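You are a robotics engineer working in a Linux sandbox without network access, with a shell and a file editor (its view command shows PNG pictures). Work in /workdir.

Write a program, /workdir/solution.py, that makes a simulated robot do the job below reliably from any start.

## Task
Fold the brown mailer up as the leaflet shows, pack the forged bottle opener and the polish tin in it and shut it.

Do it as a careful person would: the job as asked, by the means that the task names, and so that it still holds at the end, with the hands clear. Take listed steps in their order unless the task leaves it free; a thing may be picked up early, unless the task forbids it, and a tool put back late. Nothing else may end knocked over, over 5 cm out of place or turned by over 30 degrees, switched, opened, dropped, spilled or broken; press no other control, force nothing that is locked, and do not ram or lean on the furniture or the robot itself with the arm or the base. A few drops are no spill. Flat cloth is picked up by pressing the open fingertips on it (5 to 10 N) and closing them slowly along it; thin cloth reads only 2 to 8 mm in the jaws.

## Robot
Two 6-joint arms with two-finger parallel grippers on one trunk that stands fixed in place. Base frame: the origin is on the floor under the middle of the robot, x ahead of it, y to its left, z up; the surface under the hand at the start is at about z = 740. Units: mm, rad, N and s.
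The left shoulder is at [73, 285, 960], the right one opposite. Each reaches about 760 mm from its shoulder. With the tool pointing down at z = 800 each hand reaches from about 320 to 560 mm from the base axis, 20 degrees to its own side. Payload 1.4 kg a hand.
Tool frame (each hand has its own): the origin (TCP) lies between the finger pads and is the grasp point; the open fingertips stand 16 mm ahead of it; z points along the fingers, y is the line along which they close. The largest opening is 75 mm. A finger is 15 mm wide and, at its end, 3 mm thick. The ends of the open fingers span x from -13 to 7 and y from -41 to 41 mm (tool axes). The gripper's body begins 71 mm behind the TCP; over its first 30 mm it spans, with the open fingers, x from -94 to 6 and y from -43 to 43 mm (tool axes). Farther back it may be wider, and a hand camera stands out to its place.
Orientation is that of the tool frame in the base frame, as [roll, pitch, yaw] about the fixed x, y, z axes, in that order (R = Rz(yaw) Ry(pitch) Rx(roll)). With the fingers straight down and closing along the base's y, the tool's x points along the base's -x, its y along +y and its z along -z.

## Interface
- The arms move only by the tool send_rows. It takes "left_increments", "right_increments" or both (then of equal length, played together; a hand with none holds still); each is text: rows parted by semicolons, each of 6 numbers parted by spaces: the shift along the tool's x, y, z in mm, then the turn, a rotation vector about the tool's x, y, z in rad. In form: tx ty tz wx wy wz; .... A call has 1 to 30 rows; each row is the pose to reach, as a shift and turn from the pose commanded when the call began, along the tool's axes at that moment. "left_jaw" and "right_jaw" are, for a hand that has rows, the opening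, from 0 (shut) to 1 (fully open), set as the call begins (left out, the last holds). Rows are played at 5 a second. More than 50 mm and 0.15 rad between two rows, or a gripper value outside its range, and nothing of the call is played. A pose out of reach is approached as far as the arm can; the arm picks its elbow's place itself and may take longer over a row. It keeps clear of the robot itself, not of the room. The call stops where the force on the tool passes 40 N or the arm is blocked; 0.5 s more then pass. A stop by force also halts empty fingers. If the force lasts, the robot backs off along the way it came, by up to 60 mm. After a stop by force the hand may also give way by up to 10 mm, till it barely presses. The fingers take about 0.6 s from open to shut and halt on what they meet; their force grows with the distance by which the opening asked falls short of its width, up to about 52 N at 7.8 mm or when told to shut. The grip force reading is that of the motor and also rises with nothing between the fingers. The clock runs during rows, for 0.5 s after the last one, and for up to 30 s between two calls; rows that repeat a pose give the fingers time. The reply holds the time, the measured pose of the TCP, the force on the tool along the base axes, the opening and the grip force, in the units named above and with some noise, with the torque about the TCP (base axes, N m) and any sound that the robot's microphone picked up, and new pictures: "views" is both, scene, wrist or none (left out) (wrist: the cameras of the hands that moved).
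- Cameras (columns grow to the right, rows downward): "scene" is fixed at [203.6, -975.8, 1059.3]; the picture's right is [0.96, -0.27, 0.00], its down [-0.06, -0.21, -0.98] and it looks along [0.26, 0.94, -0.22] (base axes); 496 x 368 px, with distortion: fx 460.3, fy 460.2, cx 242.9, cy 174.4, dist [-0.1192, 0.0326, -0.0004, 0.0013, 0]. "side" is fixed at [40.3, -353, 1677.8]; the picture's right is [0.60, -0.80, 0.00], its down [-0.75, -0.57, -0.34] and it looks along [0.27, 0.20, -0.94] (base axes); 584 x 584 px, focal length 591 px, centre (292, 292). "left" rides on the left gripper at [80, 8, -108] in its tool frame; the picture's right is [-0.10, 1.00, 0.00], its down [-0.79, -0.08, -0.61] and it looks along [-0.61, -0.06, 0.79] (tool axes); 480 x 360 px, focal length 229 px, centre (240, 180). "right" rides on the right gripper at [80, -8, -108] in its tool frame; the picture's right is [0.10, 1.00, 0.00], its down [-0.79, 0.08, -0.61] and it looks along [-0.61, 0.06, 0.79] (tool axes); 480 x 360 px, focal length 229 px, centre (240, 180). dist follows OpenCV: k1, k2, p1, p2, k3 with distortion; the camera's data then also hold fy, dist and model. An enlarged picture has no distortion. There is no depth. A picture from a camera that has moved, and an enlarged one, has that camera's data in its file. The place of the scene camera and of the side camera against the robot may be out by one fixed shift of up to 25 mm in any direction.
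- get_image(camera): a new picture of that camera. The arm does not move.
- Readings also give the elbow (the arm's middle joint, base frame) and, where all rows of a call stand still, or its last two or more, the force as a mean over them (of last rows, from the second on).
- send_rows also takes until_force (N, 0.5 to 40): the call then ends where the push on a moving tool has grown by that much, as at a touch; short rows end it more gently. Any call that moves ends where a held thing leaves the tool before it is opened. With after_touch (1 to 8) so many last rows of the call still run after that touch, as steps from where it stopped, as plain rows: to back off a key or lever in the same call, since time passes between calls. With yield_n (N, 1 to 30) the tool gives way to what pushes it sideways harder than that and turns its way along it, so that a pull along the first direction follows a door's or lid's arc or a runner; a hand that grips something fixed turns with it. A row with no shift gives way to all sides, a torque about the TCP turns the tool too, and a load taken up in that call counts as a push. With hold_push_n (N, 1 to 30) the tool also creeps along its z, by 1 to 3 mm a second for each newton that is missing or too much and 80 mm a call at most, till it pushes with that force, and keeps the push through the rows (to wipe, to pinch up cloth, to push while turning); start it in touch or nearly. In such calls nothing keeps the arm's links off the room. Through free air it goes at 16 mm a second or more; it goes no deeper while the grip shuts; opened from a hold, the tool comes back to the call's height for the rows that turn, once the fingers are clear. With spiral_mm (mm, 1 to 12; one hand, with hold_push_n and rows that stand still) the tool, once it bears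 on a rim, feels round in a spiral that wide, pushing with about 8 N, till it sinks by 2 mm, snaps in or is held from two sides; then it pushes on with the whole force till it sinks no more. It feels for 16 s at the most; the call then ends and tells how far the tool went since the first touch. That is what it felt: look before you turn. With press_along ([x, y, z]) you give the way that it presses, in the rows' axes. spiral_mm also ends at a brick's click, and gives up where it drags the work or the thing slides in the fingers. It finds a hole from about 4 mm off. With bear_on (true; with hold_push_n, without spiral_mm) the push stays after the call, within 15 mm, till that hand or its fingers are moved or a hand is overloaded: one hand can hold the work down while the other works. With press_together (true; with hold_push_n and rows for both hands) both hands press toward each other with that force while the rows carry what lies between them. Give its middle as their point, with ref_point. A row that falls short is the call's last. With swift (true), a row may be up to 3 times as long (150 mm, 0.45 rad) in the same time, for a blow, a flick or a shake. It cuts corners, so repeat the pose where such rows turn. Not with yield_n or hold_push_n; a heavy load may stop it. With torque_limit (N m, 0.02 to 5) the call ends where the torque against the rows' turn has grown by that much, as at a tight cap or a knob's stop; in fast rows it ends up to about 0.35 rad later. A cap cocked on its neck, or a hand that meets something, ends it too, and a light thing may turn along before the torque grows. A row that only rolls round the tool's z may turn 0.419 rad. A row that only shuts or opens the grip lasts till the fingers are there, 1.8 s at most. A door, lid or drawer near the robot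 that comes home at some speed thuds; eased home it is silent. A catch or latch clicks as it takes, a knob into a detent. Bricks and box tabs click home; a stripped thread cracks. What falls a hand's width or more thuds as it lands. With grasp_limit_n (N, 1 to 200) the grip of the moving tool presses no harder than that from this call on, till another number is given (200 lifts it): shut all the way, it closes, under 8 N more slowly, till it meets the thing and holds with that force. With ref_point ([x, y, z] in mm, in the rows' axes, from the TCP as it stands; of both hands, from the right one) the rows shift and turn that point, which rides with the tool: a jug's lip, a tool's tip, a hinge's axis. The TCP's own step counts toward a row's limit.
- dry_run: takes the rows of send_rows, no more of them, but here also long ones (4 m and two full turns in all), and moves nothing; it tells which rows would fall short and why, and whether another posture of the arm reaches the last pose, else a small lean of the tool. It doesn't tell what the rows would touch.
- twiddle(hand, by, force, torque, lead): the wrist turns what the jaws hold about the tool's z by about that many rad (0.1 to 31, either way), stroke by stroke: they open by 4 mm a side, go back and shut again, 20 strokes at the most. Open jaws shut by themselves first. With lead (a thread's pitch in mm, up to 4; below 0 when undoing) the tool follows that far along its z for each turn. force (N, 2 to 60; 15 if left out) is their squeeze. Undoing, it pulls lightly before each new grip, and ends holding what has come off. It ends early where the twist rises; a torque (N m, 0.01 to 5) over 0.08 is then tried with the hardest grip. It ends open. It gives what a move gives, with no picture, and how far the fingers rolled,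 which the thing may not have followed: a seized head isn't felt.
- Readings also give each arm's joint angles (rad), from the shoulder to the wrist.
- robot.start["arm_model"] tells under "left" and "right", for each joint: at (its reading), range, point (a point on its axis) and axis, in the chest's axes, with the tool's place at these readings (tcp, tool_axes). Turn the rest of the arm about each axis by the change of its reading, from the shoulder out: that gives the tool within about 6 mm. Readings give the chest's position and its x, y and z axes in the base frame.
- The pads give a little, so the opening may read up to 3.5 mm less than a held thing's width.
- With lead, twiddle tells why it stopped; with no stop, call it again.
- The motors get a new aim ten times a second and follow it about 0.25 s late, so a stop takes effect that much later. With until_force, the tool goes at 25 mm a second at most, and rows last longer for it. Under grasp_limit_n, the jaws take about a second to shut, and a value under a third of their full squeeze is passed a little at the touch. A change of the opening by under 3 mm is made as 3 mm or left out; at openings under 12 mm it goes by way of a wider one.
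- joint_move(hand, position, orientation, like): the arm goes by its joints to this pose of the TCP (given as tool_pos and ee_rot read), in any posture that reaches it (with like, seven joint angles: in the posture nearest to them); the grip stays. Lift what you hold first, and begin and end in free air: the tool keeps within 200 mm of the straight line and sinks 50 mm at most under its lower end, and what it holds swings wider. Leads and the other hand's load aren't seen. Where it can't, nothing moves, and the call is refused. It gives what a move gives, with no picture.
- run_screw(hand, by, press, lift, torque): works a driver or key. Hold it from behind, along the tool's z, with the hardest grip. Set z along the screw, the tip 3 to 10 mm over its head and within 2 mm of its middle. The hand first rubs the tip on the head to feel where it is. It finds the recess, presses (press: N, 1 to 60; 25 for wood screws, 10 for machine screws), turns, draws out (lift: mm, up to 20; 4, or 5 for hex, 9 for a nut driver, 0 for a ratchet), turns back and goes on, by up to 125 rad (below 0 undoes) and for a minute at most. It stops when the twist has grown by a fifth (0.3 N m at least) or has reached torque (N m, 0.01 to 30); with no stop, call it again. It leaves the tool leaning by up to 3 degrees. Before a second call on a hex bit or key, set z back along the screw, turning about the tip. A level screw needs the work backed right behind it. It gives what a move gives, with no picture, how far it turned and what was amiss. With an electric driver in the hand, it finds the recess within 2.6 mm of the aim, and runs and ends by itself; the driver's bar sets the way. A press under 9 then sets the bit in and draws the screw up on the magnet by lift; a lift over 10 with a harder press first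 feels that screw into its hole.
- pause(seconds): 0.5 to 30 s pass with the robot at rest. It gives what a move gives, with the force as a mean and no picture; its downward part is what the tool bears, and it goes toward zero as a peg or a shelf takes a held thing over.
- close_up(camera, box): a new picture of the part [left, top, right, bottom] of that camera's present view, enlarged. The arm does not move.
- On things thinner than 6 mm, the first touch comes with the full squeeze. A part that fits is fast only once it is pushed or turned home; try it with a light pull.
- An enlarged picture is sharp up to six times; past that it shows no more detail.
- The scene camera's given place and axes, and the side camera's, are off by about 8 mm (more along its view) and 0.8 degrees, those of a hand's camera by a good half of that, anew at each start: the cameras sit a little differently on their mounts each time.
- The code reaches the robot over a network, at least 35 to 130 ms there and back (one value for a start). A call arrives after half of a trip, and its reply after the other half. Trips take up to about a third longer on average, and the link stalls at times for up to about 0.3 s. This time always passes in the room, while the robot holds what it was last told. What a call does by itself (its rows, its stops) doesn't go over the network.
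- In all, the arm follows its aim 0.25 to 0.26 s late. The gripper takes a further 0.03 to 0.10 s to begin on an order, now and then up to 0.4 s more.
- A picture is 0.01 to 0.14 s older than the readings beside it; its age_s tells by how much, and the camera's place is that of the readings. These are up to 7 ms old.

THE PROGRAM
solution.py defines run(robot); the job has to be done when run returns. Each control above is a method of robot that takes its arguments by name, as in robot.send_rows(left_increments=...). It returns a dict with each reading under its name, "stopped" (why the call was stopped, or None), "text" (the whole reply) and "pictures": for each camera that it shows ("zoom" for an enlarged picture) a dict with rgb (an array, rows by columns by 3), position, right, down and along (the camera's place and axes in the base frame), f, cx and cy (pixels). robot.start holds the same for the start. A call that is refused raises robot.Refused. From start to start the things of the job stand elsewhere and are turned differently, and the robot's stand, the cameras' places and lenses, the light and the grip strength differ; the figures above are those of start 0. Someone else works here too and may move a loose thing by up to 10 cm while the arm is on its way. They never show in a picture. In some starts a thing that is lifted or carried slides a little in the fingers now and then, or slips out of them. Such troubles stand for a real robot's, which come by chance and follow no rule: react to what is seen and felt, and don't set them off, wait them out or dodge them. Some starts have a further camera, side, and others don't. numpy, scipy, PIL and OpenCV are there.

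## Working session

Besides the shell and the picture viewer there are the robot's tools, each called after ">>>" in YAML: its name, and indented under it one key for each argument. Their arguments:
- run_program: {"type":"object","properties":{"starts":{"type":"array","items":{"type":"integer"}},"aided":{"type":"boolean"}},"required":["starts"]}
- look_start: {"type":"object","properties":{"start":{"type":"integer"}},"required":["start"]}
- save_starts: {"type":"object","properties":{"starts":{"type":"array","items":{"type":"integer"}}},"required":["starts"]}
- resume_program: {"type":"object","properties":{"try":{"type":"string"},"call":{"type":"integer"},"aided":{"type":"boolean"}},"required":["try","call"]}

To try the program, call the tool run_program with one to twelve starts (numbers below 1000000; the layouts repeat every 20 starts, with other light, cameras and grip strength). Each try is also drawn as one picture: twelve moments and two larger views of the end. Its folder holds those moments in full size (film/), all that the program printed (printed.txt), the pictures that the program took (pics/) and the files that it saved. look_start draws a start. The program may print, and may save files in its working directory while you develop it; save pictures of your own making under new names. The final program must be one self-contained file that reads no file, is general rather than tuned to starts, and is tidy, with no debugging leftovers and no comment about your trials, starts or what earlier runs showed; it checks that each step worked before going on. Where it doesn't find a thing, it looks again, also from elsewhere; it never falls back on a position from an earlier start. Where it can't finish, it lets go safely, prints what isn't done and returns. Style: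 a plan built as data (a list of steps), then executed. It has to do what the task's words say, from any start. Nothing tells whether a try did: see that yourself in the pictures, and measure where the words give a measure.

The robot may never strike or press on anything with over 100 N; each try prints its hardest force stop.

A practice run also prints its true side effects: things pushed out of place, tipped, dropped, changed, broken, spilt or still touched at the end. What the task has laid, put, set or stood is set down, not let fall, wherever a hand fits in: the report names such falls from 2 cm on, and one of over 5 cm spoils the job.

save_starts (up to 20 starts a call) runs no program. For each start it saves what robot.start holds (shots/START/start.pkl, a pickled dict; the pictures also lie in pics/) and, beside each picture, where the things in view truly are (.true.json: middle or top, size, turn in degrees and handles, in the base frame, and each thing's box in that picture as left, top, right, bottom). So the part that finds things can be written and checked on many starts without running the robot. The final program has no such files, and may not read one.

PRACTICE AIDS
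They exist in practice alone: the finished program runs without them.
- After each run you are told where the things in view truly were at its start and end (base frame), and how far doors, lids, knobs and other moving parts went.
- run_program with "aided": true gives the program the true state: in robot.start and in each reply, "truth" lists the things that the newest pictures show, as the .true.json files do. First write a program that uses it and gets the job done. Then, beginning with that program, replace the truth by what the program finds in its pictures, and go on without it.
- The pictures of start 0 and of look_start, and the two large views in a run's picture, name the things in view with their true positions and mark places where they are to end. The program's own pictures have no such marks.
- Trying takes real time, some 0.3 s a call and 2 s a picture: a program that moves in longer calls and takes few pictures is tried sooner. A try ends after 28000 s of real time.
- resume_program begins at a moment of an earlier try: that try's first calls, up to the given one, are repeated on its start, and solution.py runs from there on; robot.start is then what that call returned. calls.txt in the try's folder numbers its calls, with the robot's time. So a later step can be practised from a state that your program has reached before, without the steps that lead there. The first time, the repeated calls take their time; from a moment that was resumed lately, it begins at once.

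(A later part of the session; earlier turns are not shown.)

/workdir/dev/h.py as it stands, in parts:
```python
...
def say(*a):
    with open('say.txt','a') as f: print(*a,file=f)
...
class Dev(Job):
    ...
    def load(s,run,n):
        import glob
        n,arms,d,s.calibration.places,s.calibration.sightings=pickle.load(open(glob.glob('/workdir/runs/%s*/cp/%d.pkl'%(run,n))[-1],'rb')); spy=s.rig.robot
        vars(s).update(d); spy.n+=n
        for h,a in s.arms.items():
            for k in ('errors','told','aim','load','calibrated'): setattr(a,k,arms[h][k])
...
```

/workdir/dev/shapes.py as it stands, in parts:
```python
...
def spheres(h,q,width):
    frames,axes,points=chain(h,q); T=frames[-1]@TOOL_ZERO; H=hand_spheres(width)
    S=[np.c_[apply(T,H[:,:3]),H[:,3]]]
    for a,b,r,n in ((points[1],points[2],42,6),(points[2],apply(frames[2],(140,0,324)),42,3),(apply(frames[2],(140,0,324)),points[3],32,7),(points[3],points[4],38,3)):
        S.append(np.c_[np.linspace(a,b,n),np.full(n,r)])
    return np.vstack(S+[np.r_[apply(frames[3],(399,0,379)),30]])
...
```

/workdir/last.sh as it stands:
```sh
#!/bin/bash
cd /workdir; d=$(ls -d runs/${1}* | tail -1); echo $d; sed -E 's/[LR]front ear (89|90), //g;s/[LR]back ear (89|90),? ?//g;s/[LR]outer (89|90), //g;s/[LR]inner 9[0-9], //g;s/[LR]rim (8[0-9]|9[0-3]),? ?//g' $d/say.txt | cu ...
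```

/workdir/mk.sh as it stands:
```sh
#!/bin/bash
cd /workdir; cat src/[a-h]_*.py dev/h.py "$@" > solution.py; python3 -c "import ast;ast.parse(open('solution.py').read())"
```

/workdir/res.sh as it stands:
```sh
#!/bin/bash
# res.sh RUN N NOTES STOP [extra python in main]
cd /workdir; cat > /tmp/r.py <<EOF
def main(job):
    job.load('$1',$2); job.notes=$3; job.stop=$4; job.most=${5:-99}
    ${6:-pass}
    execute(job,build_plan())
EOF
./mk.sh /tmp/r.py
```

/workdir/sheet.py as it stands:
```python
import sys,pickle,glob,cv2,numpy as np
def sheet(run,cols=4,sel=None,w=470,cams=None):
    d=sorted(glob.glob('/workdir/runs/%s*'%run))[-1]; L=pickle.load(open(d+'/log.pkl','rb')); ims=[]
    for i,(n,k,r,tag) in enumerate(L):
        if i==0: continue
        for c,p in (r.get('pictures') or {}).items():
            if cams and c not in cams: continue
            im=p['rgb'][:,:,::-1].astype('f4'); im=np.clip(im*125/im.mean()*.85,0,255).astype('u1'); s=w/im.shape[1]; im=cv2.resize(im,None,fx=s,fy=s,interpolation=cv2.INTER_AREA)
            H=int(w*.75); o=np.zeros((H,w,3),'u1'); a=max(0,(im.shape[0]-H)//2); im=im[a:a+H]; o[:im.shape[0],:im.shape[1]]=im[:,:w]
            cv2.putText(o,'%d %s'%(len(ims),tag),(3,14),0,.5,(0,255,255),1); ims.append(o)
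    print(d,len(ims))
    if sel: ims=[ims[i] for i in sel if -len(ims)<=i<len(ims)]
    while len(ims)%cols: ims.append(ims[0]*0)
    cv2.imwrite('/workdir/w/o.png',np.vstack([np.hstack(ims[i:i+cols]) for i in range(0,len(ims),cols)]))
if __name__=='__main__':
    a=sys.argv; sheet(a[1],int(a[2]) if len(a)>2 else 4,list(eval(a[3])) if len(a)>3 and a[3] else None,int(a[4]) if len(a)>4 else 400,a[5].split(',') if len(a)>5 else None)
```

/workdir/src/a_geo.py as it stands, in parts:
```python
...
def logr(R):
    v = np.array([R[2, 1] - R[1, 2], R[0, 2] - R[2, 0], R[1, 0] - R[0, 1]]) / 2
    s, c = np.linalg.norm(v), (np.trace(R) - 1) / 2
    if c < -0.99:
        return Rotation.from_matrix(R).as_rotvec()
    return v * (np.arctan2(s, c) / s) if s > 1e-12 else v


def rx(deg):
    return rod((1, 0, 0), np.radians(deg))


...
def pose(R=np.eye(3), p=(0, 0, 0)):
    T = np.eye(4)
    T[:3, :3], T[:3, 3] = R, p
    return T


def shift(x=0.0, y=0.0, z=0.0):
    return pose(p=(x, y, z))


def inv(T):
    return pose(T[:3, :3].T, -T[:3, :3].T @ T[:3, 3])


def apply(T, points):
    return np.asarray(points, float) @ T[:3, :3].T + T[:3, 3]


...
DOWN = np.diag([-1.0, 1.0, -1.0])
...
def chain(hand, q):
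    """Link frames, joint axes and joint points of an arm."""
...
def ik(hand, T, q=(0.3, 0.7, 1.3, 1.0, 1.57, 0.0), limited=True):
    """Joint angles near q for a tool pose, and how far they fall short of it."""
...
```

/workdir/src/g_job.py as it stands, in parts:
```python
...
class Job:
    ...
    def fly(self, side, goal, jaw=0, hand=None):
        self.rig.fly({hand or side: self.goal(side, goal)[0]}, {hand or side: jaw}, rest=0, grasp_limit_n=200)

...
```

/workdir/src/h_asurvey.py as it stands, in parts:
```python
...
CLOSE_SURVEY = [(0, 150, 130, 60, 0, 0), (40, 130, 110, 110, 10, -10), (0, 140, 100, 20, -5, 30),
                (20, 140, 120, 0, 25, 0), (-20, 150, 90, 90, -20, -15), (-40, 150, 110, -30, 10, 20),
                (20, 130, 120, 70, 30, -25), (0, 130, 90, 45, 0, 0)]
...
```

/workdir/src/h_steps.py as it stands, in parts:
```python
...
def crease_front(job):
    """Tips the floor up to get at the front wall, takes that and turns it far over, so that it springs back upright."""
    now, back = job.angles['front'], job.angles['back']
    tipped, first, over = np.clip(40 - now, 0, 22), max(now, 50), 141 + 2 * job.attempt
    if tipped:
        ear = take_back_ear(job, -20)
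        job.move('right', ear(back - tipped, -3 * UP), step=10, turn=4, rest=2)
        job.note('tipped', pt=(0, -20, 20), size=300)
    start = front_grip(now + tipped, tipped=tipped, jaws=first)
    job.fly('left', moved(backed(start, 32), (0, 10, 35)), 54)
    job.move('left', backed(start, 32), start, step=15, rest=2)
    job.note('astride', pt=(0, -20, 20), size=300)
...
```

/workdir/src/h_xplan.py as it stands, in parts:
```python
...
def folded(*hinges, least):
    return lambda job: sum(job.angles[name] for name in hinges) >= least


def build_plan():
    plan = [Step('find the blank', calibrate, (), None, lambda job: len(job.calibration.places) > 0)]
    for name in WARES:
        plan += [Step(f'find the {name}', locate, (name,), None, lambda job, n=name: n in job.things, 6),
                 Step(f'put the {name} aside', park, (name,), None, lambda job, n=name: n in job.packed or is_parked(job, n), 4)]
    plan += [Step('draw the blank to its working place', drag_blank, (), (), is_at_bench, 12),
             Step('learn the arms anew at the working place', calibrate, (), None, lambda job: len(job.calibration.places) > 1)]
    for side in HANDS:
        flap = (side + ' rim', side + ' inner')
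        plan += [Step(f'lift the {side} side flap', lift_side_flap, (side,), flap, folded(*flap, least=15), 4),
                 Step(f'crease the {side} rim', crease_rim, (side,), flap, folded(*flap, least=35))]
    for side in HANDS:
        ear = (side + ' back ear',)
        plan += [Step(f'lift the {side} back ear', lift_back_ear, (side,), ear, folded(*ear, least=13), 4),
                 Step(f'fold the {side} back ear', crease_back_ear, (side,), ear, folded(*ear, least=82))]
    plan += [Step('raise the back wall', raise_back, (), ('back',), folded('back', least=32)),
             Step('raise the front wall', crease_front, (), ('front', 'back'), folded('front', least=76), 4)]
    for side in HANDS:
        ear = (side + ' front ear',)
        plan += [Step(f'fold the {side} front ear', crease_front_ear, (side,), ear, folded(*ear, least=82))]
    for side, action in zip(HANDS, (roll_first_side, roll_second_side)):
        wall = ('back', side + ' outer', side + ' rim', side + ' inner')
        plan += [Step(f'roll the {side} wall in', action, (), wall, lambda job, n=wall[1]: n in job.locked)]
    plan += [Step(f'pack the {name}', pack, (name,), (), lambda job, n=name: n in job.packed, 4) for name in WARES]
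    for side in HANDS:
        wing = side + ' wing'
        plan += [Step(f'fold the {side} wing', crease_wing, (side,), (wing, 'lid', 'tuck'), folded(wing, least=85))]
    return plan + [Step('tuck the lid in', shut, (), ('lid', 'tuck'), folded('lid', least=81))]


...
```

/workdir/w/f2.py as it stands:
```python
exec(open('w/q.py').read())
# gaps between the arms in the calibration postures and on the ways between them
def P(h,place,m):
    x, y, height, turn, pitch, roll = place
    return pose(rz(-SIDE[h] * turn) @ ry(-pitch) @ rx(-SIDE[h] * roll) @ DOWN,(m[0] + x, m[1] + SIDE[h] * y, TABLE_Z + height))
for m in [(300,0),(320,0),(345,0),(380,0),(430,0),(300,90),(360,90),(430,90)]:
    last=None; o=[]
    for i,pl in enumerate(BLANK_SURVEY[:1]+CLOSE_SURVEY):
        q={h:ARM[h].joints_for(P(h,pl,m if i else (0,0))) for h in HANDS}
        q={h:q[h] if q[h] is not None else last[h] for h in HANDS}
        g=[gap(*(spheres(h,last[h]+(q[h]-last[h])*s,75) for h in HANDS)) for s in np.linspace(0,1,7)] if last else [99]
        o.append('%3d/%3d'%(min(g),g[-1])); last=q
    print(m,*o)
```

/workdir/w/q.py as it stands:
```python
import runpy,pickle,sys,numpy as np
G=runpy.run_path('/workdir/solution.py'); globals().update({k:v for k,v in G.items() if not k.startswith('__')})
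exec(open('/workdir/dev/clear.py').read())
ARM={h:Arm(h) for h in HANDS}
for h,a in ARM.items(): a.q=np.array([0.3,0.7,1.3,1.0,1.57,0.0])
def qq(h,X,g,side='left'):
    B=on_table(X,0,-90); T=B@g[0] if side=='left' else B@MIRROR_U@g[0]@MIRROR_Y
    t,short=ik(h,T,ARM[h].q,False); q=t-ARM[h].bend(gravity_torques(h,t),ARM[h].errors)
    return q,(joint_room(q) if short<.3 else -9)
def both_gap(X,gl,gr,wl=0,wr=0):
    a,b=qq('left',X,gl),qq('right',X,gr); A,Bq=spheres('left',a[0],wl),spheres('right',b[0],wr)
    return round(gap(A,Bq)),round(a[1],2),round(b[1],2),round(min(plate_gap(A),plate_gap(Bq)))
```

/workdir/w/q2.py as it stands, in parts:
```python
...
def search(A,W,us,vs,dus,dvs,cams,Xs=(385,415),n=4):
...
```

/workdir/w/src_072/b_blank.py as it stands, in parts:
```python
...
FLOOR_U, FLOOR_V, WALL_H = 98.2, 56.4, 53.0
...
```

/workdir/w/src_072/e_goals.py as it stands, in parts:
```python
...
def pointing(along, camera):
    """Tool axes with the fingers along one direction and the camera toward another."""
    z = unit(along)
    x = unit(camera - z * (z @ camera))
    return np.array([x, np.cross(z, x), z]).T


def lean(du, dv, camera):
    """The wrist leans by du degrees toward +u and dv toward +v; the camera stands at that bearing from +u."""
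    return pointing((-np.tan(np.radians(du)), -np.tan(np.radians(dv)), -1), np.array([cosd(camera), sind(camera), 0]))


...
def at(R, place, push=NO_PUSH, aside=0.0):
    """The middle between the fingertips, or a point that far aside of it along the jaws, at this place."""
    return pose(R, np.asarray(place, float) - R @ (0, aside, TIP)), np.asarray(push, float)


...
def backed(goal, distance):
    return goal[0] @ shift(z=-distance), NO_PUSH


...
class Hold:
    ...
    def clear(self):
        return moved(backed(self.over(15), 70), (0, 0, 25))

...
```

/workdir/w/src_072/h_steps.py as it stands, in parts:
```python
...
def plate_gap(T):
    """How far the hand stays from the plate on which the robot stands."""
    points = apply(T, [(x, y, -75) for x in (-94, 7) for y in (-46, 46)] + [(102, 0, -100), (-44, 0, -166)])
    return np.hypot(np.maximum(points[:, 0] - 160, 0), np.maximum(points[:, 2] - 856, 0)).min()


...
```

>>> resume_program:
  try: "074_start3"
  call: 156
  aided: true

```text
start 3: the program ran to its end; ended at 442 s after 23 calls; force stops 0; side effects: none; picture: runs/077_start3/film.png
truly, at the start (base frame, mm): brown mailer middle [386.0, -96.0, 741.0], turned -91.0 degrees; forged bottle opener middle [577.0, -291.0, 750.0], turned 169.0 degrees; brown mailer inside top [390.0, -97.0, 743.0], turned -91.0 degrees; polish tin middle [527.0, 222.0, 750.0], turned 143.0 degrees; brown mailer right inner wall middle [382.0, -281.0, 741.0], turned to 0.0 degrees (shut 90.0, open 0.0); brown mailer right wall top middle [383.0, -251.0, 741.0], turned to 0.0 degrees (shut 90.0, open 0.0); brown mailer right front ear middle [302.0, -215.0, 741.0], turned to -0.0 degrees (shut 90.0, open 0.0); brown mailer right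 outer wall middle [384.0, -221.0, 741.0], turned to -0.0 degrees (shut 90.0, open 0.0); brown mailer left inner wall middle [389.0, 88.0, 741.0], turned to 0.0 degrees (shut 90.0, open 0.0)
truly, at the end (base frame, mm): brown mailer middle [389.0, -8.0, 742.0], turned -91.0 degrees; forged bottle opener middle [577.0, -291.0, 750.0], turned 169.0 degrees; brown mailer inside top [393.0, -8.0, 743.0], turned -91.0 degrees; polish tin middle [527.0, 222.0, 750.0], turned 143.0 degrees; brown mailer right inner wall middle [385.0, -184.0, 762.0], turned to 31.3 degrees (shut 90.0, open 0.0); brown mailer left inner wall middle [392.0, 169.0, 762.0], turned to 24.8 degrees (shut 90.0, open 0.0); brown mailer right front ear middle [326.0, -126.0, 766.0], turned to -1.1 degrees (shut 90.0, open 0.0); brown mailer left front ear middle [331.0, 113.0, 766.0], turned to -1.1 degrees (shut 90.0, open 0.0); brown mailer right wall top middle [386.0, -162.0, 743.0], turned to 14.5 degrees (shut 90.0, open 0.0); brown mailer left wall top middle [392.0, 147.0, 743.0], turned to 18.8 degrees (shut 90.0, open 0.0); brown mailer right outer wall middle [386.0, -133.0, 742.0], turned to 0.4 degrees (shut 90.0, open 0.0); brown mailer right back ear middle [448.0, -104.0, 776.0], turned to 90.5 degrees (shut 90.0, open 0.0); brown mailer left outer wall middle [391.0, 117.0, 742.0], turned to 0.0 degrees (shut 90.0, open 0.0); brown mailer left back ear middle [452.0, 86.0, 776.0], turned to 90.6 degrees (shut 90.0, open 0.0); brown mailer right lid wing middle [530.0, -117.0, 807.0], turned to 0.1 degrees (shut 90.0, open 0.0); brown mailer left lid wing middle [535.0, 96.0, 807.0], turned to 0.3 degrees (shut 90.0, open 0.0)
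truly, parts that move: brown mailer right inner wall turns from 90 (shut) to 0 (open) degrees: 0 at the start, 0 to 31.3 on the way, 31.3 at the end; brown mailer right wall top turns from 90 (shut) to 0 (open) degrees: 0 at the start, 0 to 14.6 on the way, 14.5 at the end; brown mailer right front ear turns from 90 (shut) to 0 (open) degrees: -0 at the start, -6.9 to 0.1 on the way, -1.1 at the end; brown mailer right outer wall turns from 90 (shut) to 0 (open) degrees: -0 at the start, -0 to 2.6 on the way, 0.4 at the end; brown mailer left inner wall turns from 90 (shut) to 0 (open) degrees: 0 at the start, 0 to 24.8 on the way, 24.8 at the end; brown mailer left wall top turns from 90 (shut) to 0 (open) degrees: 18.8 at the start, 18.8 to 18.8 on the way, 18.8 at the end; brown mailer left front ear turns from 90 (shut) to 0 (open) degrees: 0.1 at the start, -6.9 to 0.1 on the way, -1.1 at the end; brown mailer left outer wall turns from 90 (shut) to 0 (open) degrees: 0.2 at the start, 0 to 0.6 on the way, 0 at the end
```

```bash
cd /workdir; ./last.sh 077; python3 sheet.py 077 3 '' 400 zoom
```

```text
runs/077_start3
   tipped l[-224  -67  206][0 0 0]75 r[94 63 44][ 0 -1 -4]2 [410, -1, 761] -91 20 | back 44, Lback ear 91, Rinner 31, Router 2, Rrim 15
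   astride l[-25 -76  55][ 1  1 -1]54 r[94 63 44][ 0 -1 -4]2 [410, -1, 761] -91 20 | back 44, Lrim 19, Rinner 31, Router 2, Rrim 15
   pinched l[-23 -67  67][-1 -1  2]2 r[94 63 44][ 0 -1 -4]2 [411, -2, 761] -91 21 | back 45, front 29, Lrim 19, Rinner 31, Router 3, Rrim 15
   over l[-15 -25  26][-1 -4 -8]2 r[231  29 202][2 0 4]75 [324, -4, 741] -91 0 | back 32, front 139, Lback ear 91, Lfront ear -4, Linner 25, Lrim 19, Rfront ear -4, Rrim 14
   back l[-13 -62  37][-2  3 -3]2 r[231 -48 202][2 0 4]75 [389, -8, 742] -91 0 | back 38, front 90, Lback ear 91, Linner 25, Lrim 19, Rrim 14
OK  crease_front #0 n=179 t=442 0.75 [384.  -9. -91.] err [ 1.8 -1.2 -0.3] front 86/83 back 38/38 Rrim 24/14 Rinner 19/31
STOPPED
real 69 s [389, -8, 742] -91 0 | back 38, front 83, Lback ear 91, Linner 25, Lrim 19, lid -2, Rinner 31, Rrim 14
/workdir/runs/077_start3 5
```

View /workdir/w/o.png

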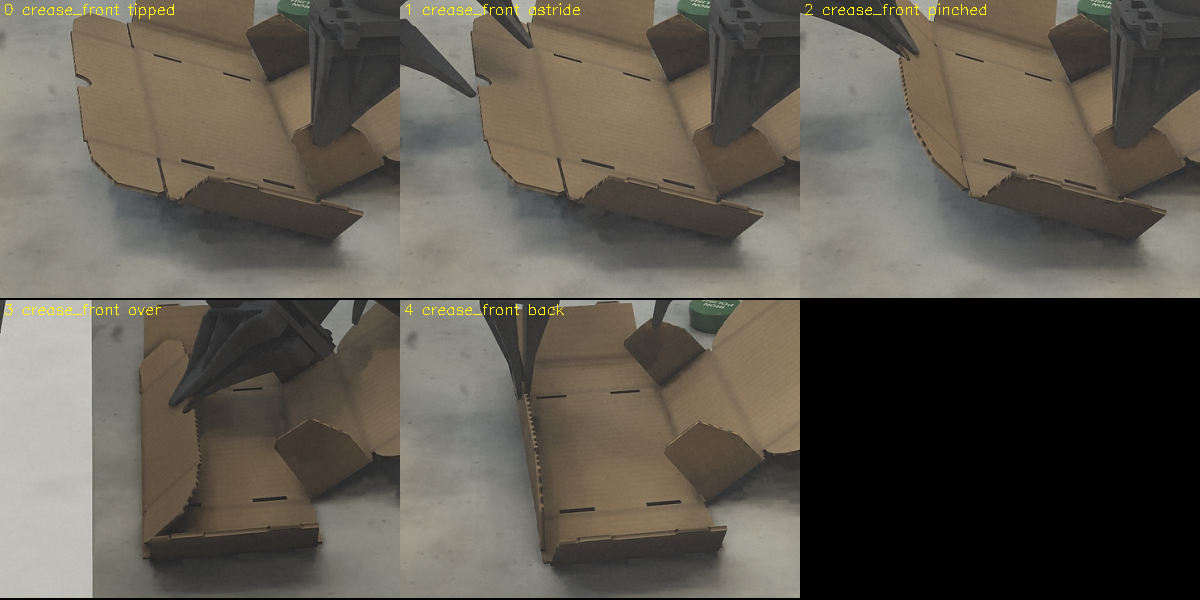

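```bash
cd /workdir; cat > w/f1.py <<'E'
exec(open('w/q.py').read())
def grip(phi,gam,cam,u,r=30,alpha=0):
    T=shift(0,FLOOR_V,1.5)@pose(rx(-alpha))@shift(0,-2*FLOOR_V,0)
    hinge=apply(T,(u,0,0))
    return at(rx(90-phi)@lean(-gam,0,cam),hinge+rx(-phi)@(0,-r,0))
A={'back':45,'left back ear':90,'right back ear':90,'left rim':18,'left inner':28,'right rim':18,'right inner':28}
for gam in (15,21,27,33):
  for u in (-25,20,30):
    o=[]
    for X,phi,al in ((385,50,22),(385,70,0),(315,141,0),(315,145,0),(300,145,0)):
        q,room=qq('left',X,grip(phi,gam,180,u,alpha=al)); o.append('%5.2f/%-3.0f'%(room,min(99,plate_gap(spheres('left',q,3)))) if room>-5 else '    -    ')
    q,_=qq('left',385,backed(grip(50,gam,180,u,alpha=22),32))
    print(gam,u,[clear(grip(phi,gam,180,u)[0],3,{**A,'front':phi},skip=('front','left front ear','floor')) for phi in (130,142)],*o,chain('left',q)[2][3:5].round().tolist())
E
python3 w/f1.py
```

```text
15 -25 [(21, 'camera', 'left back ear'), (7, 'bracket', 'left back ear')]  0.68/57   0.86/62  -0.01/62  -0.15/62  -0.06/62  [[161.0, 74.0, 1038.0], [178.0, 35.0, 977.0]]
15 20 [(7, 'body', 'right back ear'), (-3, 'camera', 'left back ear')]  0.87/56   1.05/62  -0.13/62      -     -0.19/62  [[164.0, 28.0, 1040.0], [178.0, -10.0, 978.0]]
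15 30 [(4, 'body', 'right back ear'), (-7, 'body', 'right back ear')]  0.91/56   1.09/62  -0.19/62      -     -0.25/62  [[164.0, 18.0, 1040.0], [178.0, -20.0, 978.0]]
21 -25 [(23, 'body', 'left back ear'), (5, 'bracket', 'left back ear')]  0.57/54   0.77/62   0.11/62  -0.02/62   0.06/62  [[159.0, 101.0, 1032.0], [180.0, 58.0, 975.0]]
21 20 [(12, 'camera', 'left back ear'), (-7, 'camera', 'left back ear')]  0.75/54   0.94/62   0.05/62  -0.11/62   0.01/62  [[162.0, 56.0, 1033.0], [180.0, 13.0, 976.0]]
21 30 [(11, 'body', 'right back ear'), (-10, 'camera', 'left back ear')]  0.80/54   0.98/62   0.03/62  -0.14/62  -0.02/62  [[162.0, 46.0, 1033.0], [180.0, 3.0, 976.0]]
27 -25 [(14, 'body', 'left back ear'), (4, 'bracket', 'left back ear')]  0.48/52   0.68/62   0.23/62   0.10/62   0.18/62  [[157.0, 127.0, 1023.0], [183.0, 81.0, 971.0]]
27 20 [(12, 'camera', 'left back ear'), (-1, 'camera', 'left back ear')]  0.65/52   0.84/62   0.22/62   0.08/62   0.17/62  [[161.0, 83.0, 1024.0], [183.0, 35.0, 972.0]]
27 30 [(11, 'camera', 'left back ear'), (-8, 'camera', 'left back ear')]  0.69/52   0.87/62   0.21/62   0.07/62   0.17/62  [[162.0, 73.0, 1024.0], [183.0, 25.0, 972.0]]
33 -25 [(7, 'body', 'left back ear'), (2, 'camera', 'left inner')]  0.40/51   0.60/62   0.35/62   0.23/62   0.31/62  [[157.0, 150.0, 1013.0], [188.0, 102.0, 966.0]]
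33 20 [(11, 'camera', 'left back ear'), (4, 'bracket', 'left back ear')]  0.57/51   0.75/62   0.39/62   0.26/62   0.34/62  [[162.0, 107.0, 1014.0], [188.0, 57.0, 966.0]]
33 30 [(11, 'camera', 'left back ear'), (-3, 'camera', 'left back ear')]  0.60/51   0.78/62   0.39/62   0.26/62   0.35/62  [[162.0, 98.0, 1014.0], [188.0, 47.0, 966.0]]
```

```bash
cd /workdir; python3 - <<'E'
p='src/h_steps.py'; s=open(p).read()
s=s.replace("max(now, 50), 141 + 2","max(now, 50), 139 + 3")
open(p,'w').write(s)
p='src/h_asurvey.py'; s=open(p).read()
s=s.replace("(-20, 150, 90, 90, -20, -15)","(-20, 170, 90, 65, -18, 20)")
open(p,'w').write(s)
p='src/h_xplan.py'; s=open(p).read()
s=s.replace("folded('back', least=32)","folded('back', least=25)").replace("folded('front', least=76)","folded('front', least=74)")
open(p,'w').write(s)
E
./res.sh 077_start3 179 "['roll','pack']" "'wing'"; python3 w/f2.py | head -5
```

```text
(300, 0)  99/ 99  95/ 95  89/ 89  89/171 147/147 111/111 111/208 100/100  67/ 67
(320, 0)  99/ 99  95/ 95  89/ 89  89/171 148/148 114/114 114/208 101/101  67/ 67
(345, 0)  99/ 99  96/ 96  89/ 89  89/171 148/148 117/117 117/209 101/101  67/ 67
(380, 0)  99/ 99  96/ 96  89/ 89  89/171 148/148 119/119 119/209 101/101  67/ 67
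(430, 0)  99/ 99  97/ 97  90/ 90  90/171 147/149 149/149 149/209 102/102  68/ 68
```

>>> resume_program:
  try: "077_start3"
  call: 179
  aided: true

```text
start 3: the program crashed; ended at 644 s after 92 calls; force stops 0; side effects: none; picture: runs/078_start3/film.png
truly, at the start (base frame, mm): brown mailer middle [386.0, -96.0, 741.0], turned -91.0 degrees; forged bottle opener middle [577.0, -291.0, 750.0], turned 169.0 degrees; brown mailer inside top [390.0, -97.0, 743.0], turned -91.0 degrees; polish tin middle [527.0, 222.0, 750.0], turned 143.0 degrees; brown mailer right inner wall middle [382.0, -281.0, 741.0], turned to 0.0 degrees (shut 90.0, open 0.0); brown mailer right wall top middle [383.0, -251.0, 741.0], turned to 0.0 degrees (shut 90.0, open 0.0); brown mailer right front ear middle [302.0, -215.0, 741.0], turned to -0.0 degrees (shut 90.0, open 0.0); brown mailer right outer wall middle [384.0, -221.0, 741.0], turned to -0.0 degrees (shut 90.0, open 0.0); brown mailer left inner wall middle [389.0, 88.0, 741.0], turned to 0.0 degrees (shut 90.0, open 0.0)
truly, at the end (base frame, mm): brown mailer middle [384.0, -9.0, 741.0], turned -91.0 degrees; forged bottle opener middle [577.0, -291.0, 750.0], turned 169.0 degrees; brown mailer inside top [388.0, -9.0, 743.0], turned -91.0 degrees; polish tin middle [527.0, 222.0, 750.0], turned 143.0 degrees; brown mailer right lid wing middle [442.0, -115.0, 851.0], turned to 0.1 degrees (shut 90.0, open 0.0); brown mailer left lid wing middle [444.0, 97.0, 851.0], turned to 0.2 degrees (shut 90.0, open 0.0); brown mailer left wall top middle [385.0, 87.0, 795.0], turned to 87.5 degrees (shut 90.0, open 0.0); brown mailer left front ear middle [353.0, 87.0, 767.0], turned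 to 89.5 degrees (shut 90.0, open 0.0); brown mailer right wall top middle [383.0, -104.0, 794.0], turned to 93.2 degrees (shut 90.0, open 0.0); brown mailer left outer wall middle [385.0, 90.0, 768.0], turned to 89.5 degrees (shut 90.0, open 0.0); brown mailer left inner wall middle [385.0, 83.0, 769.0], turned to 91.7 degrees (shut 90.0, open 0.0); brown mailer right outer wall middle [383.0, -107.0, 768.0], turned to 89.5 degrees (shut 90.0, open 0.0); brown mailer right inner wall middle [384.0, -100.0, 768.0], turned to 86.0 degrees (shut 90.0, open 0.0); brown mailer left back ear middle [417.0, 86.0, 767.0], turned to 89.5 degrees (shut 90.0, open 0.0); brown mailer tuck flap middle [445.0, -9.0, 927.0], turned to -0.0 degrees (shut 90.0, open 0.0); brown mailer right front ear middle [351.0, -103.0, 767.0], turned to 89.5 degrees (shut 90.0, open 0.0)
truly, parts that move: brown mailer right inner wall turns from 90 (shut) to 0 (open) degrees: 0 at the start, 0 to 111.7 on the way, 86 at the end; brown mailer right wall top turns from 90 (shut) to 0 (open) degrees: 0 at the start, 0 to 94.6 on the way, 93.2 at the end; brown mailer right front ear turns from 90 (shut) to 0 (open) degrees: -0 at the start, -6.9 to 159.2 on the way, 89.5 at the end; brown mailer right outer wall turns from 90 (shut) to 0 (open) degrees: -0 at the start, -0.1 to 90.6 on the way, 89.5 at the end; brown mailer left inner wall turns from 90 (shut) to 0 (open) degrees: 0 at the start, 0 to 111.9 on the way, 91.7 at the end; brown mailer left wall top turns from 90 (shut) to 0 (open) degrees: 18.8 at the start, 18.7 to 90.2 on the way, 87.5 at the end; brown mailer left front ear turns from 90 (shut) to 0 (open) degrees: 0.1 at the start, -6.9 to 159.7 on the way, 89.5 at the end; brown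 mailer left outer wall turns from 90 (shut) to 0 (open) degrees: 0.2 at the start, -0.1 to 90.7 on the way, 89.5 at the end
While letting go: right hand out of reach, approached as far as the arm can: row 1 (row 1: the arm would meet the robot's body; short by 12.0 mm and 0.0 rad)
Traceback (most recent call last):
  File "solution.py", line 1842, in run
    try: main(job); say('DONE')
         ~~~~^^^^^
  File "solution.py", line 1849, in main
    execute(job,build_plan())
    ~~~~~~~^^^^^^^^^^^^^^^^^^
  File "solution.py", line 1742, in execute
    step.action(job, *step.args)
    ~~~~~~~~~~~^^^^^^^^^^^^^^^^^
  File "solution.py", line 1280, in pack
    R = pick_up(job, name, lambda lies: packing_way(job, name, lies, job.box))
  File "solution.py", line 1245, in pick_up
    R, way = plan_way(found[0]) if name == 'opener' and abs(turn) > 2 else planned
    ^^^^^^
TypeError: cannot unpack non-iterable NoneType object
```

```bash
cd /workdir; ./last.sh 078
```

```text
runs/078_start3
OK  crease_front_ear l #0 n=194 t=489 0.82 [383.  -9. -91.] err [ 2.  -1.5 -0.1] Lfront ear 96/95 Rrim 24/14 Rinner 20/31
OK  crease_front_ear r #0 n=209 t=537 0.78 [382.  -7. -91.] err [ 1.5  0.3 -0.3] Rfront ear 94/95 Rrim 24/14 Rinner 21/31
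   held l[-225  -58  207][ 1  0 -2]75 r[86 30 29][  3 -12  -7]2 [387, -6, 743] -91 1 | back 85, front 85, Lback ear 91, Lfront ear 95, Rback ear 91, Rfront ear 96, Rinner 31, Rrim 14
   80 l[-93  -3  74][ 2  1 -4]0 r[87 30 29][  3 -12  -8]2 [387, -6, 743] -91 1 | back 84, front 85, Lback ear 91, Lfront ear 95, Linner 28, Louter 87, Lrim 25, Rback ear 91, Rfront ear 96, Rinner 31, Router 2, Rrim 14
   over l[-89  -3  50][ 1  0 -5]40 r[87 29 29][  3 -11  -9]2 [386, -7, 741] -91 0 | back 84, front 85, Lback ear 94, Lfront ear 95, Linner 47, Louter 91, Lrim 73, Rfront ear 95, Rinner 31, Rrim 14
   65 l[-87  -4  32][ 4  2 -9]21 r[88 29 29][  2 -11  -9]2 [386, -7, 741] -91 0 | back 84, front 85, Lback ear 93, Lfront ear 93, Linner 67, Louter 91, Rfront ear 95, Rinner 31, Rrim 14
   pinched l[-93  -5  31][ 2  2 -4]8 r[89 29 29][  2 -11  -9]2 [386, -9, 741] -91 0 | back 84, front 85, Linner 112, Lrim 68, Rfront ear 96, Rinner 31, Rrim 14
  ~~ 228 heard: click, click
   down l[-90   2  24][  0   0 -13]9 r[89 29 29][  2 -11  -9]2 [386, -9, 741] -91 0 | back 84, front 85, Rfront ear 96, Rinner 31, Rrim 14
   seated l[-89   3  62][ -1  -1 -19]0 r[89 29 29][  2 -11  -9]2 [386, -9, 741] -91 0 | back 84, front 85, Rfront ear 96, Rinner 31, Rrim 14
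  !! 239  ["right hand out of reach, approached as far as the arm can: row 4 (row 4: the arm would meet the robot's body; short by 7.0 mm and 0.0 rad)"]
  TROUBLE roll_first_side 239 right hand out of reach, approached as far as the arm can: row 4 (row 4: the arm would meet the robot's body;  ['roll_first_side:1591', 'move:935']
   failed l[-226  -58  208][ 1  0 -3]75 r[ 94 -44  74][ 0 -1  1]30 [384, -8, 741] -91 0 | back 86, front 87, Rback ear 91, Rfront ear 95, Rinner 31, Rrim 14
  !! 242  ["right hand out of reach, approached as far as the arm can: row 1 (row 1: the arm would meet the robot's body; short by 12.0 mm and 0.0 rad)"]
OK  roll_first_side #0 n=243 t=593 0.78 [380.  -9. -91.] err [ 3.1 -0.8 -0.3] Linner 98/92 Rrim 24/14 Rinner 21/31
   80 l[-23 -11   4][ -3  -2 -12]0 r[93 -4 73][-1  1 -2]0 [384, -8, 741] -91 0 | back 86, front 88, Rback ear 91, Rfront ear 95, Rinner 40, Router 84, Rrim 21
   over l[-22 -10   5][ -3  -2 -12]0 r[88 -4 50][ 0 -1 -3]40 [384, -8, 741] -91 0 | back 86, front 88, Rback ear 92, Rfront ear 95, Rinner 63, Rrim 58
   65 l[-22 -10   5][ -3  -2 -12]0 r[88 -6 30][-4  1 -7]21 [384, -9, 741] -91 0 | back 86, front 88, Rback ear 94, Rfront ear 94, Rinner 74, Router 91, 
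   pinched l[-22 -10   5][ -3  -2 -12]0 r[95 -7 29][-2  1 -1]8 [384, -8, 741] -91 0 | back 86, front 88, Rinner 112, Rrim 68
  ~~ 260 heard: click, click
   down l[-22 -10   5][ -3  -2 -12]0 r[93  0 20][  0  -1 -10]9 [384, -8, 741] -91 0 | back 89, front 89, 
   seated l[-22  -9   5][ -3  -2 -12]0 r[89  0 56][  2  -3 -13]0 [384, -8, 741] -91 0 | back 89, front 89, Rinner 86, Rrim 95
OK  roll_second_side #0 n=270 t=639 0.82 [380.  -9. -91.] err [ 3.  -0.6 -0.3] Linner 98/92 /93 Rinner 98/86
real 220 s [384, -9, 741] -91 0 | back 89, front 89, Rinner 86, 
    R = pick_up(job, name, lambda lies: packing_way(job, name, lies, job.box))
  File "solution.py", line 1245, in pick_up
    R, way = plan_way(found[0]) if name == 'opener' and abs(turn) > 2 else planned
    ^^^^^^
TypeError: cannot unpack non-iterable NoneType object
```

```bash
cd /workdir; cat > /tmp/p.py <<'E'
def main(job):
    rig=job.rig; arm=job.arms['left']; out=[]; spy=rig.robot
    rig.fly({'right':pose(DOWN,(250,-450,1000)),'left':pose(DOWN,(330,200,960))})
    for R in (pointing((1,0,-1),np.array([0,1,0])),pointing((1,-.5,-1),np.array([0,1,0])),pointing((0,0,-1),np.array([0,1,0])),pointing((0,0,-1),np.array([-1,1,0])),pointing((1,0,-.6),np.array([0,1,0]))):
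      for y in (-40,20,60,100,140):
        for z in (800,860,930):
            P=[pose(R,(x,y,z)) for x in np.linspace(380,90,30)]
            rows='; '.join('%.3f %.3f %.3f %.5f %.5f %.5f' % (*T[:3, 3], *logr(T[:3, :3])) for T in inv(arm.told) @ P)
            try: r=spy._r.dry_run(left_increments=rows); out.append((P,r['text']))
            except Exception as e: out.append((P,'ERR '+str(e)))
    pickle.dump(out,open('probe.pkl','wb')); say(out[0][1][:900])
E
./mk.sh /tmp/p.py
```

```text
(no output)
```

>>> run_program:
  starts: [3]
  aided: true

```text
start 3: the program ran to its end; ended at 6 s after 76 calls; force stops 0; side effects: none; picture: runs/079_start3/film.png
truly, at the start (base frame, mm): brown mailer middle [386.0, -96.0, 741.0], turned -91.0 degrees; forged bottle opener middle [577.0, -291.0, 750.0], turned 169.0 degrees; brown mailer inside top [390.0, -97.0, 743.0], turned -91.0 degrees; polish tin middle [527.0, 222.0, 750.0], turned 143.0 degrees; brown mailer right inner wall middle [382.0, -281.0, 741.0], turned to 0.0 degrees (shut 90.0, open 0.0); brown mailer right wall top middle [383.0, -251.0, 741.0], turned to 0.0 degrees (shut 90.0, open 0.0); brown mailer right front ear middle [302.0, -215.0, 741.0], turned to -0.0 degrees (shut 90.0, open 0.0); brown mailer right outer wall middle [384.0, -221.0, 741.0], turned to -0.0 degrees (shut 90.0, open 0.0); brown mailer left inner wall middle [389.0, 88.0, 741.0], turned to 0.0 degrees (shut 90.0, open 0.0)
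truly, at the end (base frame, mm): brown mailer middle [386.0, -96.0, 741.0], turned -91.0 degrees; forged bottle opener middle [577.0, -291.0, 750.0], turned 169.0 degrees; brown mailer inside top [390.0, -97.0, 743.0], turned -91.0 degrees; polish tin middle [527.0, 222.0, 750.0], turned 143.0 degrees; brown mailer left inner wall middle [389.0, 88.0, 741.0], turned to 0.0 degrees (shut 90.0, open 0.0); brown mailer left wall top middle [389.0, 58.0, 741.0], turned to 0.0 degrees (shut 90.0, open 0.0); brown mailer left front ear middle [307.0, 25.0, 741.0], turned to -0.0 degrees (shut 90.0, open 0.0); brown mailer left outer wall middle [388.0, 28.0, 741.0], turned to -0.0 degrees (shut 90.0, open 0.0); brown mailer left back ear middle [470.0, 22.0, 741.0], turned to 0.0 degrees (shut 90.0, open 0.0); brown mailer right inner wall middle [382.0, -281.0, 741.0], turned to 0.0 degrees (shut 90.0, open 0.0); brown mailer right wall top middle [383.0, -251.0, 741.0], turned to 0.0 degrees (shut 90.0, open 0.0); brown mailer right front ear middle [302.0, -215.0, 741.0], turned to -0.0 degrees (shut 90.0, open 0.0); brown mailer left lid wing middle [554.0, 7.0, 741.0], turned to 0.0 degrees (shut 90.0, open 0.0); brown mailer right outer wall middle [384.0, -221.0, 741.0], turned to -0.0 degrees (shut 90.0, open 0.0); brown mailer front wall middle [303.0, -95.0, 741.0], turned to 0.0 degrees (shut 90.0, open 0.0); brown mailer back wall middle [469.0, -98.0, 741.0], turned to -0.0 degrees (shut 90.0, open 0.0)
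truly, parts that move: brown mailer right inner wall turns from 90 (shut) to 0 (open) degrees: 0 at the start, 0 to 0 on the way, 0 at the end; brown mailer right wall top turns from 90 (shut) to 0 (open) degrees: 0 at the start, 0 to 0 on the way, 0 at the end; brown mailer right front ear turns from 90 (shut) to 0 (open) degrees: -0 at the start, -0 to -0 on the way, -0 at the end; brown mailer right outer wall turns from 90 (shut) to 0 (open) degrees: -0 at the start, -0 to -0 on the way, -0 at the end; brown mailer left inner wall turns from 90 (shut) to 0 (open) degrees: 0 at the start, 0 to 0 on the way, 0 at the end; brown mailer left wall top turns from 90 (shut) to 0 (open) degrees: 0 at the start, 0 to 0 on the way, 0 at the end; brown mailer left front ear turns from 90 (shut) to 0 (open) degrees: -0 at the start, -0 to -0 on the way, -0 at the end; brown mailer left outer wall turns from 90 (shut) to 0 (open) degrees: -0 at the start, -0 to -0 on the way, -0 at the end
```

```bash
cd /workdir; ./last.sh 079; head -c 1000 runs/079*/say.txt
```

```text
runs/079_start3
left hand would fall short: row 14, 15, 16, 17, 18, 19, 20, 21, 22, 23, 24, 25, 26, 27, 28, 29, 30 (row 14: the arm would meet the robot's body; short by 11.0 mm and 0.0 rad; no clear posture reaches the last pose from here)
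DONE
real 36 s 
left hand would fall short: row 14, 15, 16, 17, 18, 19, 20, 21, 22, 23, 24, 25, 26, 27, 28, 29, 30 (row 14: the arm would meet the robot's body; short by 11.0 mm and 0.0 rad; no clear posture reaches the last pose from here)
DONE
real 36 s 
```

```bash
cd /workdir; cat > w/p1.py <<'E'
exec(open('w/q.py').read())
import re
out=pickle.load(open('runs/079_start3/probe.pkl','rb')); D=[]
for P,t in out:
    m=re.search(r'\(row (\d+): ([^;]*); short by ([\d.]+)',t)
    if not m or 'body' not in m[2]: continue
    T=shift(float(m[3]),0,0)@P[int(m[1])-1]; q,e=ik('left',T)
    if int(m[1])>1: D.append((q,T))
print(len(D))
pickle.dump(D,open('w/body.pkl','wb'))
for q,T in D:
    S=spheres('left',q,75); f,a,p=chain('left',q)
    print(T[:3,3].round(),T[:3,2].round(1),'plate %3d'%plate_gap(S),'j4',p[3].round(),'j5',p[4].round(),'elb',p[2].round())
E
python3 w/p1.py | awk 'NR%2==1' | cut -c1-150
```

```text
65
[250. -40. 860.] [ 0.7  0.  -0.7] plate  11 j4 [ 130.  -71. 1050.] j5 [132. -84. 978.] elb [  90.  140. 1182.]
[261.  20. 800.] [ 0.7  0.  -0.7] plate   0 j4 [139.  -7. 989.] j5 [143. -24. 918.] elb [  99.  147. 1185.]
[143.  20. 930.] [ 0.7  0.  -0.7] plate  34 j4 [  25.  -32. 1121.] j5 [  25.  -24. 1048.] elb [  50.  202. 1212.]
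[250.  60. 860.] [ 0.7  0.  -0.7] plate  11 j4 [ 128.   33. 1049.] j5 [132.  16. 978.] elb [  81.  217. 1216.]
[261. 100. 800.] [ 0.7  0.  -0.7] plate   0 j4 [136.  78. 988.] j5 [143.  56. 918.] elb [  96.  195. 1208.]
[139. 100. 930.] [ 0.7  0.  -0.7] plate  34 j4 [  20.   45. 1121.] j5 [  21.   56. 1048.] elb [  56.  272. 1224.]
[250. 140. 860.] [ 0.7  0.  -0.7] plate  11 j4 [ 125.  118. 1048.] j5 [132.  96. 978.] elb [  64.  288. 1224.]
[276. -40. 800.] [ 0.7 -0.3 -0.7] plate  11 j4 [142.  17. 980.] j5 [155. -26. 921.] elb [ 103.  154. 1188.]
[150. -40. 930.] [ 0.7 -0.3 -0.7] plate  34 j4 [  31.    1. 1120.] j5 [  29.  -26. 1051.] elb [  53.  232. 1220.]
[251.  20. 860.] [ 0.7 -0.3 -0.7] plate   4 j4 [ 119.   76. 1041.] j5 [130.  34. 981.] elb [  74.  247. 1222.]
[276.  60. 800.] [ 0.7 -0.3 -0.7] plate  11 j4 [136. 118. 978.] j5 [155.  74. 921.] elb [  99.  206. 1211.]
[145.  60. 930.] [ 0.7 -0.3 -0.7] plate  34 j4 [  27.   97. 1121.] j5 [  24.   74. 1051.] elb [  64.  327. 1220.]
[251. 100. 860.] [ 0.7 -0.3 -0.7] plate   4 j4 [ 113.  158. 1038.] j5 [130. 114. 981.] elb [  52.  321. 1221.]
[276. 140. 800.] [ 0.7 -0.3 -0.7] plate  11 j4 [127. 197. 975.] j5 [155. 154. 921.] elb [  95.  245. 1220.]
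[167. 140. 930.] [ 0.7 -0.3 -0.7] plate  34 j4 [  48.  181. 1120.] j5 [  46.  154. 1051.] elb [  72.  425. 1180.]
[208. -40. 860.] [ 0.  0. -1.] plate   3 j4 [ 208.  -84. 1100.] j5 [ 208.  -84. 1026.] elb [ 122.  140. 1176.]
[208.  20. 860.] [ 0.  0. -1.] plate   3 j4 [ 208.  -24. 1100.] j5 [ 208.  -24. 1026.] elb [ 112.  186. 1202.]
[208.  60. 860.] [ 0.  0. -1.] plate   3 j4 [ 208.   16. 1100.] j5 [ 208.   16. 1026.] elb [ 104.  216. 1213.]
[208. 100. 860.] [ 0.  0. -1.] plate   3 j4 [ 208.   56. 1100.] j5 [ 208.   56. 1026.] elb [  93.  246. 1220.]
[208. 140. 860.] [ 0.  0. -1.] plate   3 j4 [ 208.   96. 1100.] j5 [ 208.   96. 1026.] elb [  79.  274. 1224.]
[199. -40. 860.] [ 0.  0. -1.] plate   4 j4 [ 230.  -71. 1100.] j5 [ 230.  -71. 1026.] elb [ 130.  147. 1178.]
[199.  20. 860.] [ 0.  0. -1.] plate   4 j4 [ 230.  -11. 1100.] j5 [ 230.  -11. 1026.] elb [ 120.  191. 1203.]
[199.  60. 860.] [ 0.  0. -1.] plate   4 j4 [ 230.   29. 1100.] j5 [ 230.   29. 1026.] elb [ 110.  220. 1213.]
[199. 100. 860.] [ 0.  0. -1.] plate   4 j4 [ 230.   69. 1100.] j5 [ 230.   69. 1026.] elb [  99.  248. 1220.]
[199. 140. 860.] [ 0.  0. -1.] plate   4 j4 [ 230.  109. 1100.] j5 [ 230.  109. 1026.] elb [  84.  273. 1224.]
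[255. -40. 860.] [ 0.9  0.  -0.5] plate   9 j4 [ 110.  -68. 1018.] j5 [112. -84. 946.] elb [  83.  128. 1175.]
[315.  20. 800.] [ 0.9  0.  -0.5] plate  -5 j4 [161.  10. 951.] j5 [172. -24. 886.] elb [ 119.  129. 1169.]
[166.  20. 930.] [ 0.9  0.  -0.5] plate  31 j4 [  22.  -38. 1088.] j5 [  23.  -24. 1016.] elb [  47.  184. 1206.]
[255.  60. 860.] [ 0.9  0.  -0.5] plate   9 j4 [ 109.   37. 1016.] j5 [112.  16. 946.] elb [  79.  196. 1210.]
[315. 100. 800.] [ 0.9  0.  -0.5] plate  -5 j4 [155.  94. 946.] j5 [172.  56. 886.] elb [ 124.  161. 1188.]
[167. 100. 930.] [ 0.9  0.  -0.5] plate  31 j4 [  22.   39. 1088.] j5 [  24.   56. 1016.] elb [  53.  250. 1222.]
[255. 140. 860.] [ 0.9  0.  -0.5] plate   9 j4 [ 105.  123. 1014.] j5 [112.  96. 946.] elb [  70.  260. 1223.]
```

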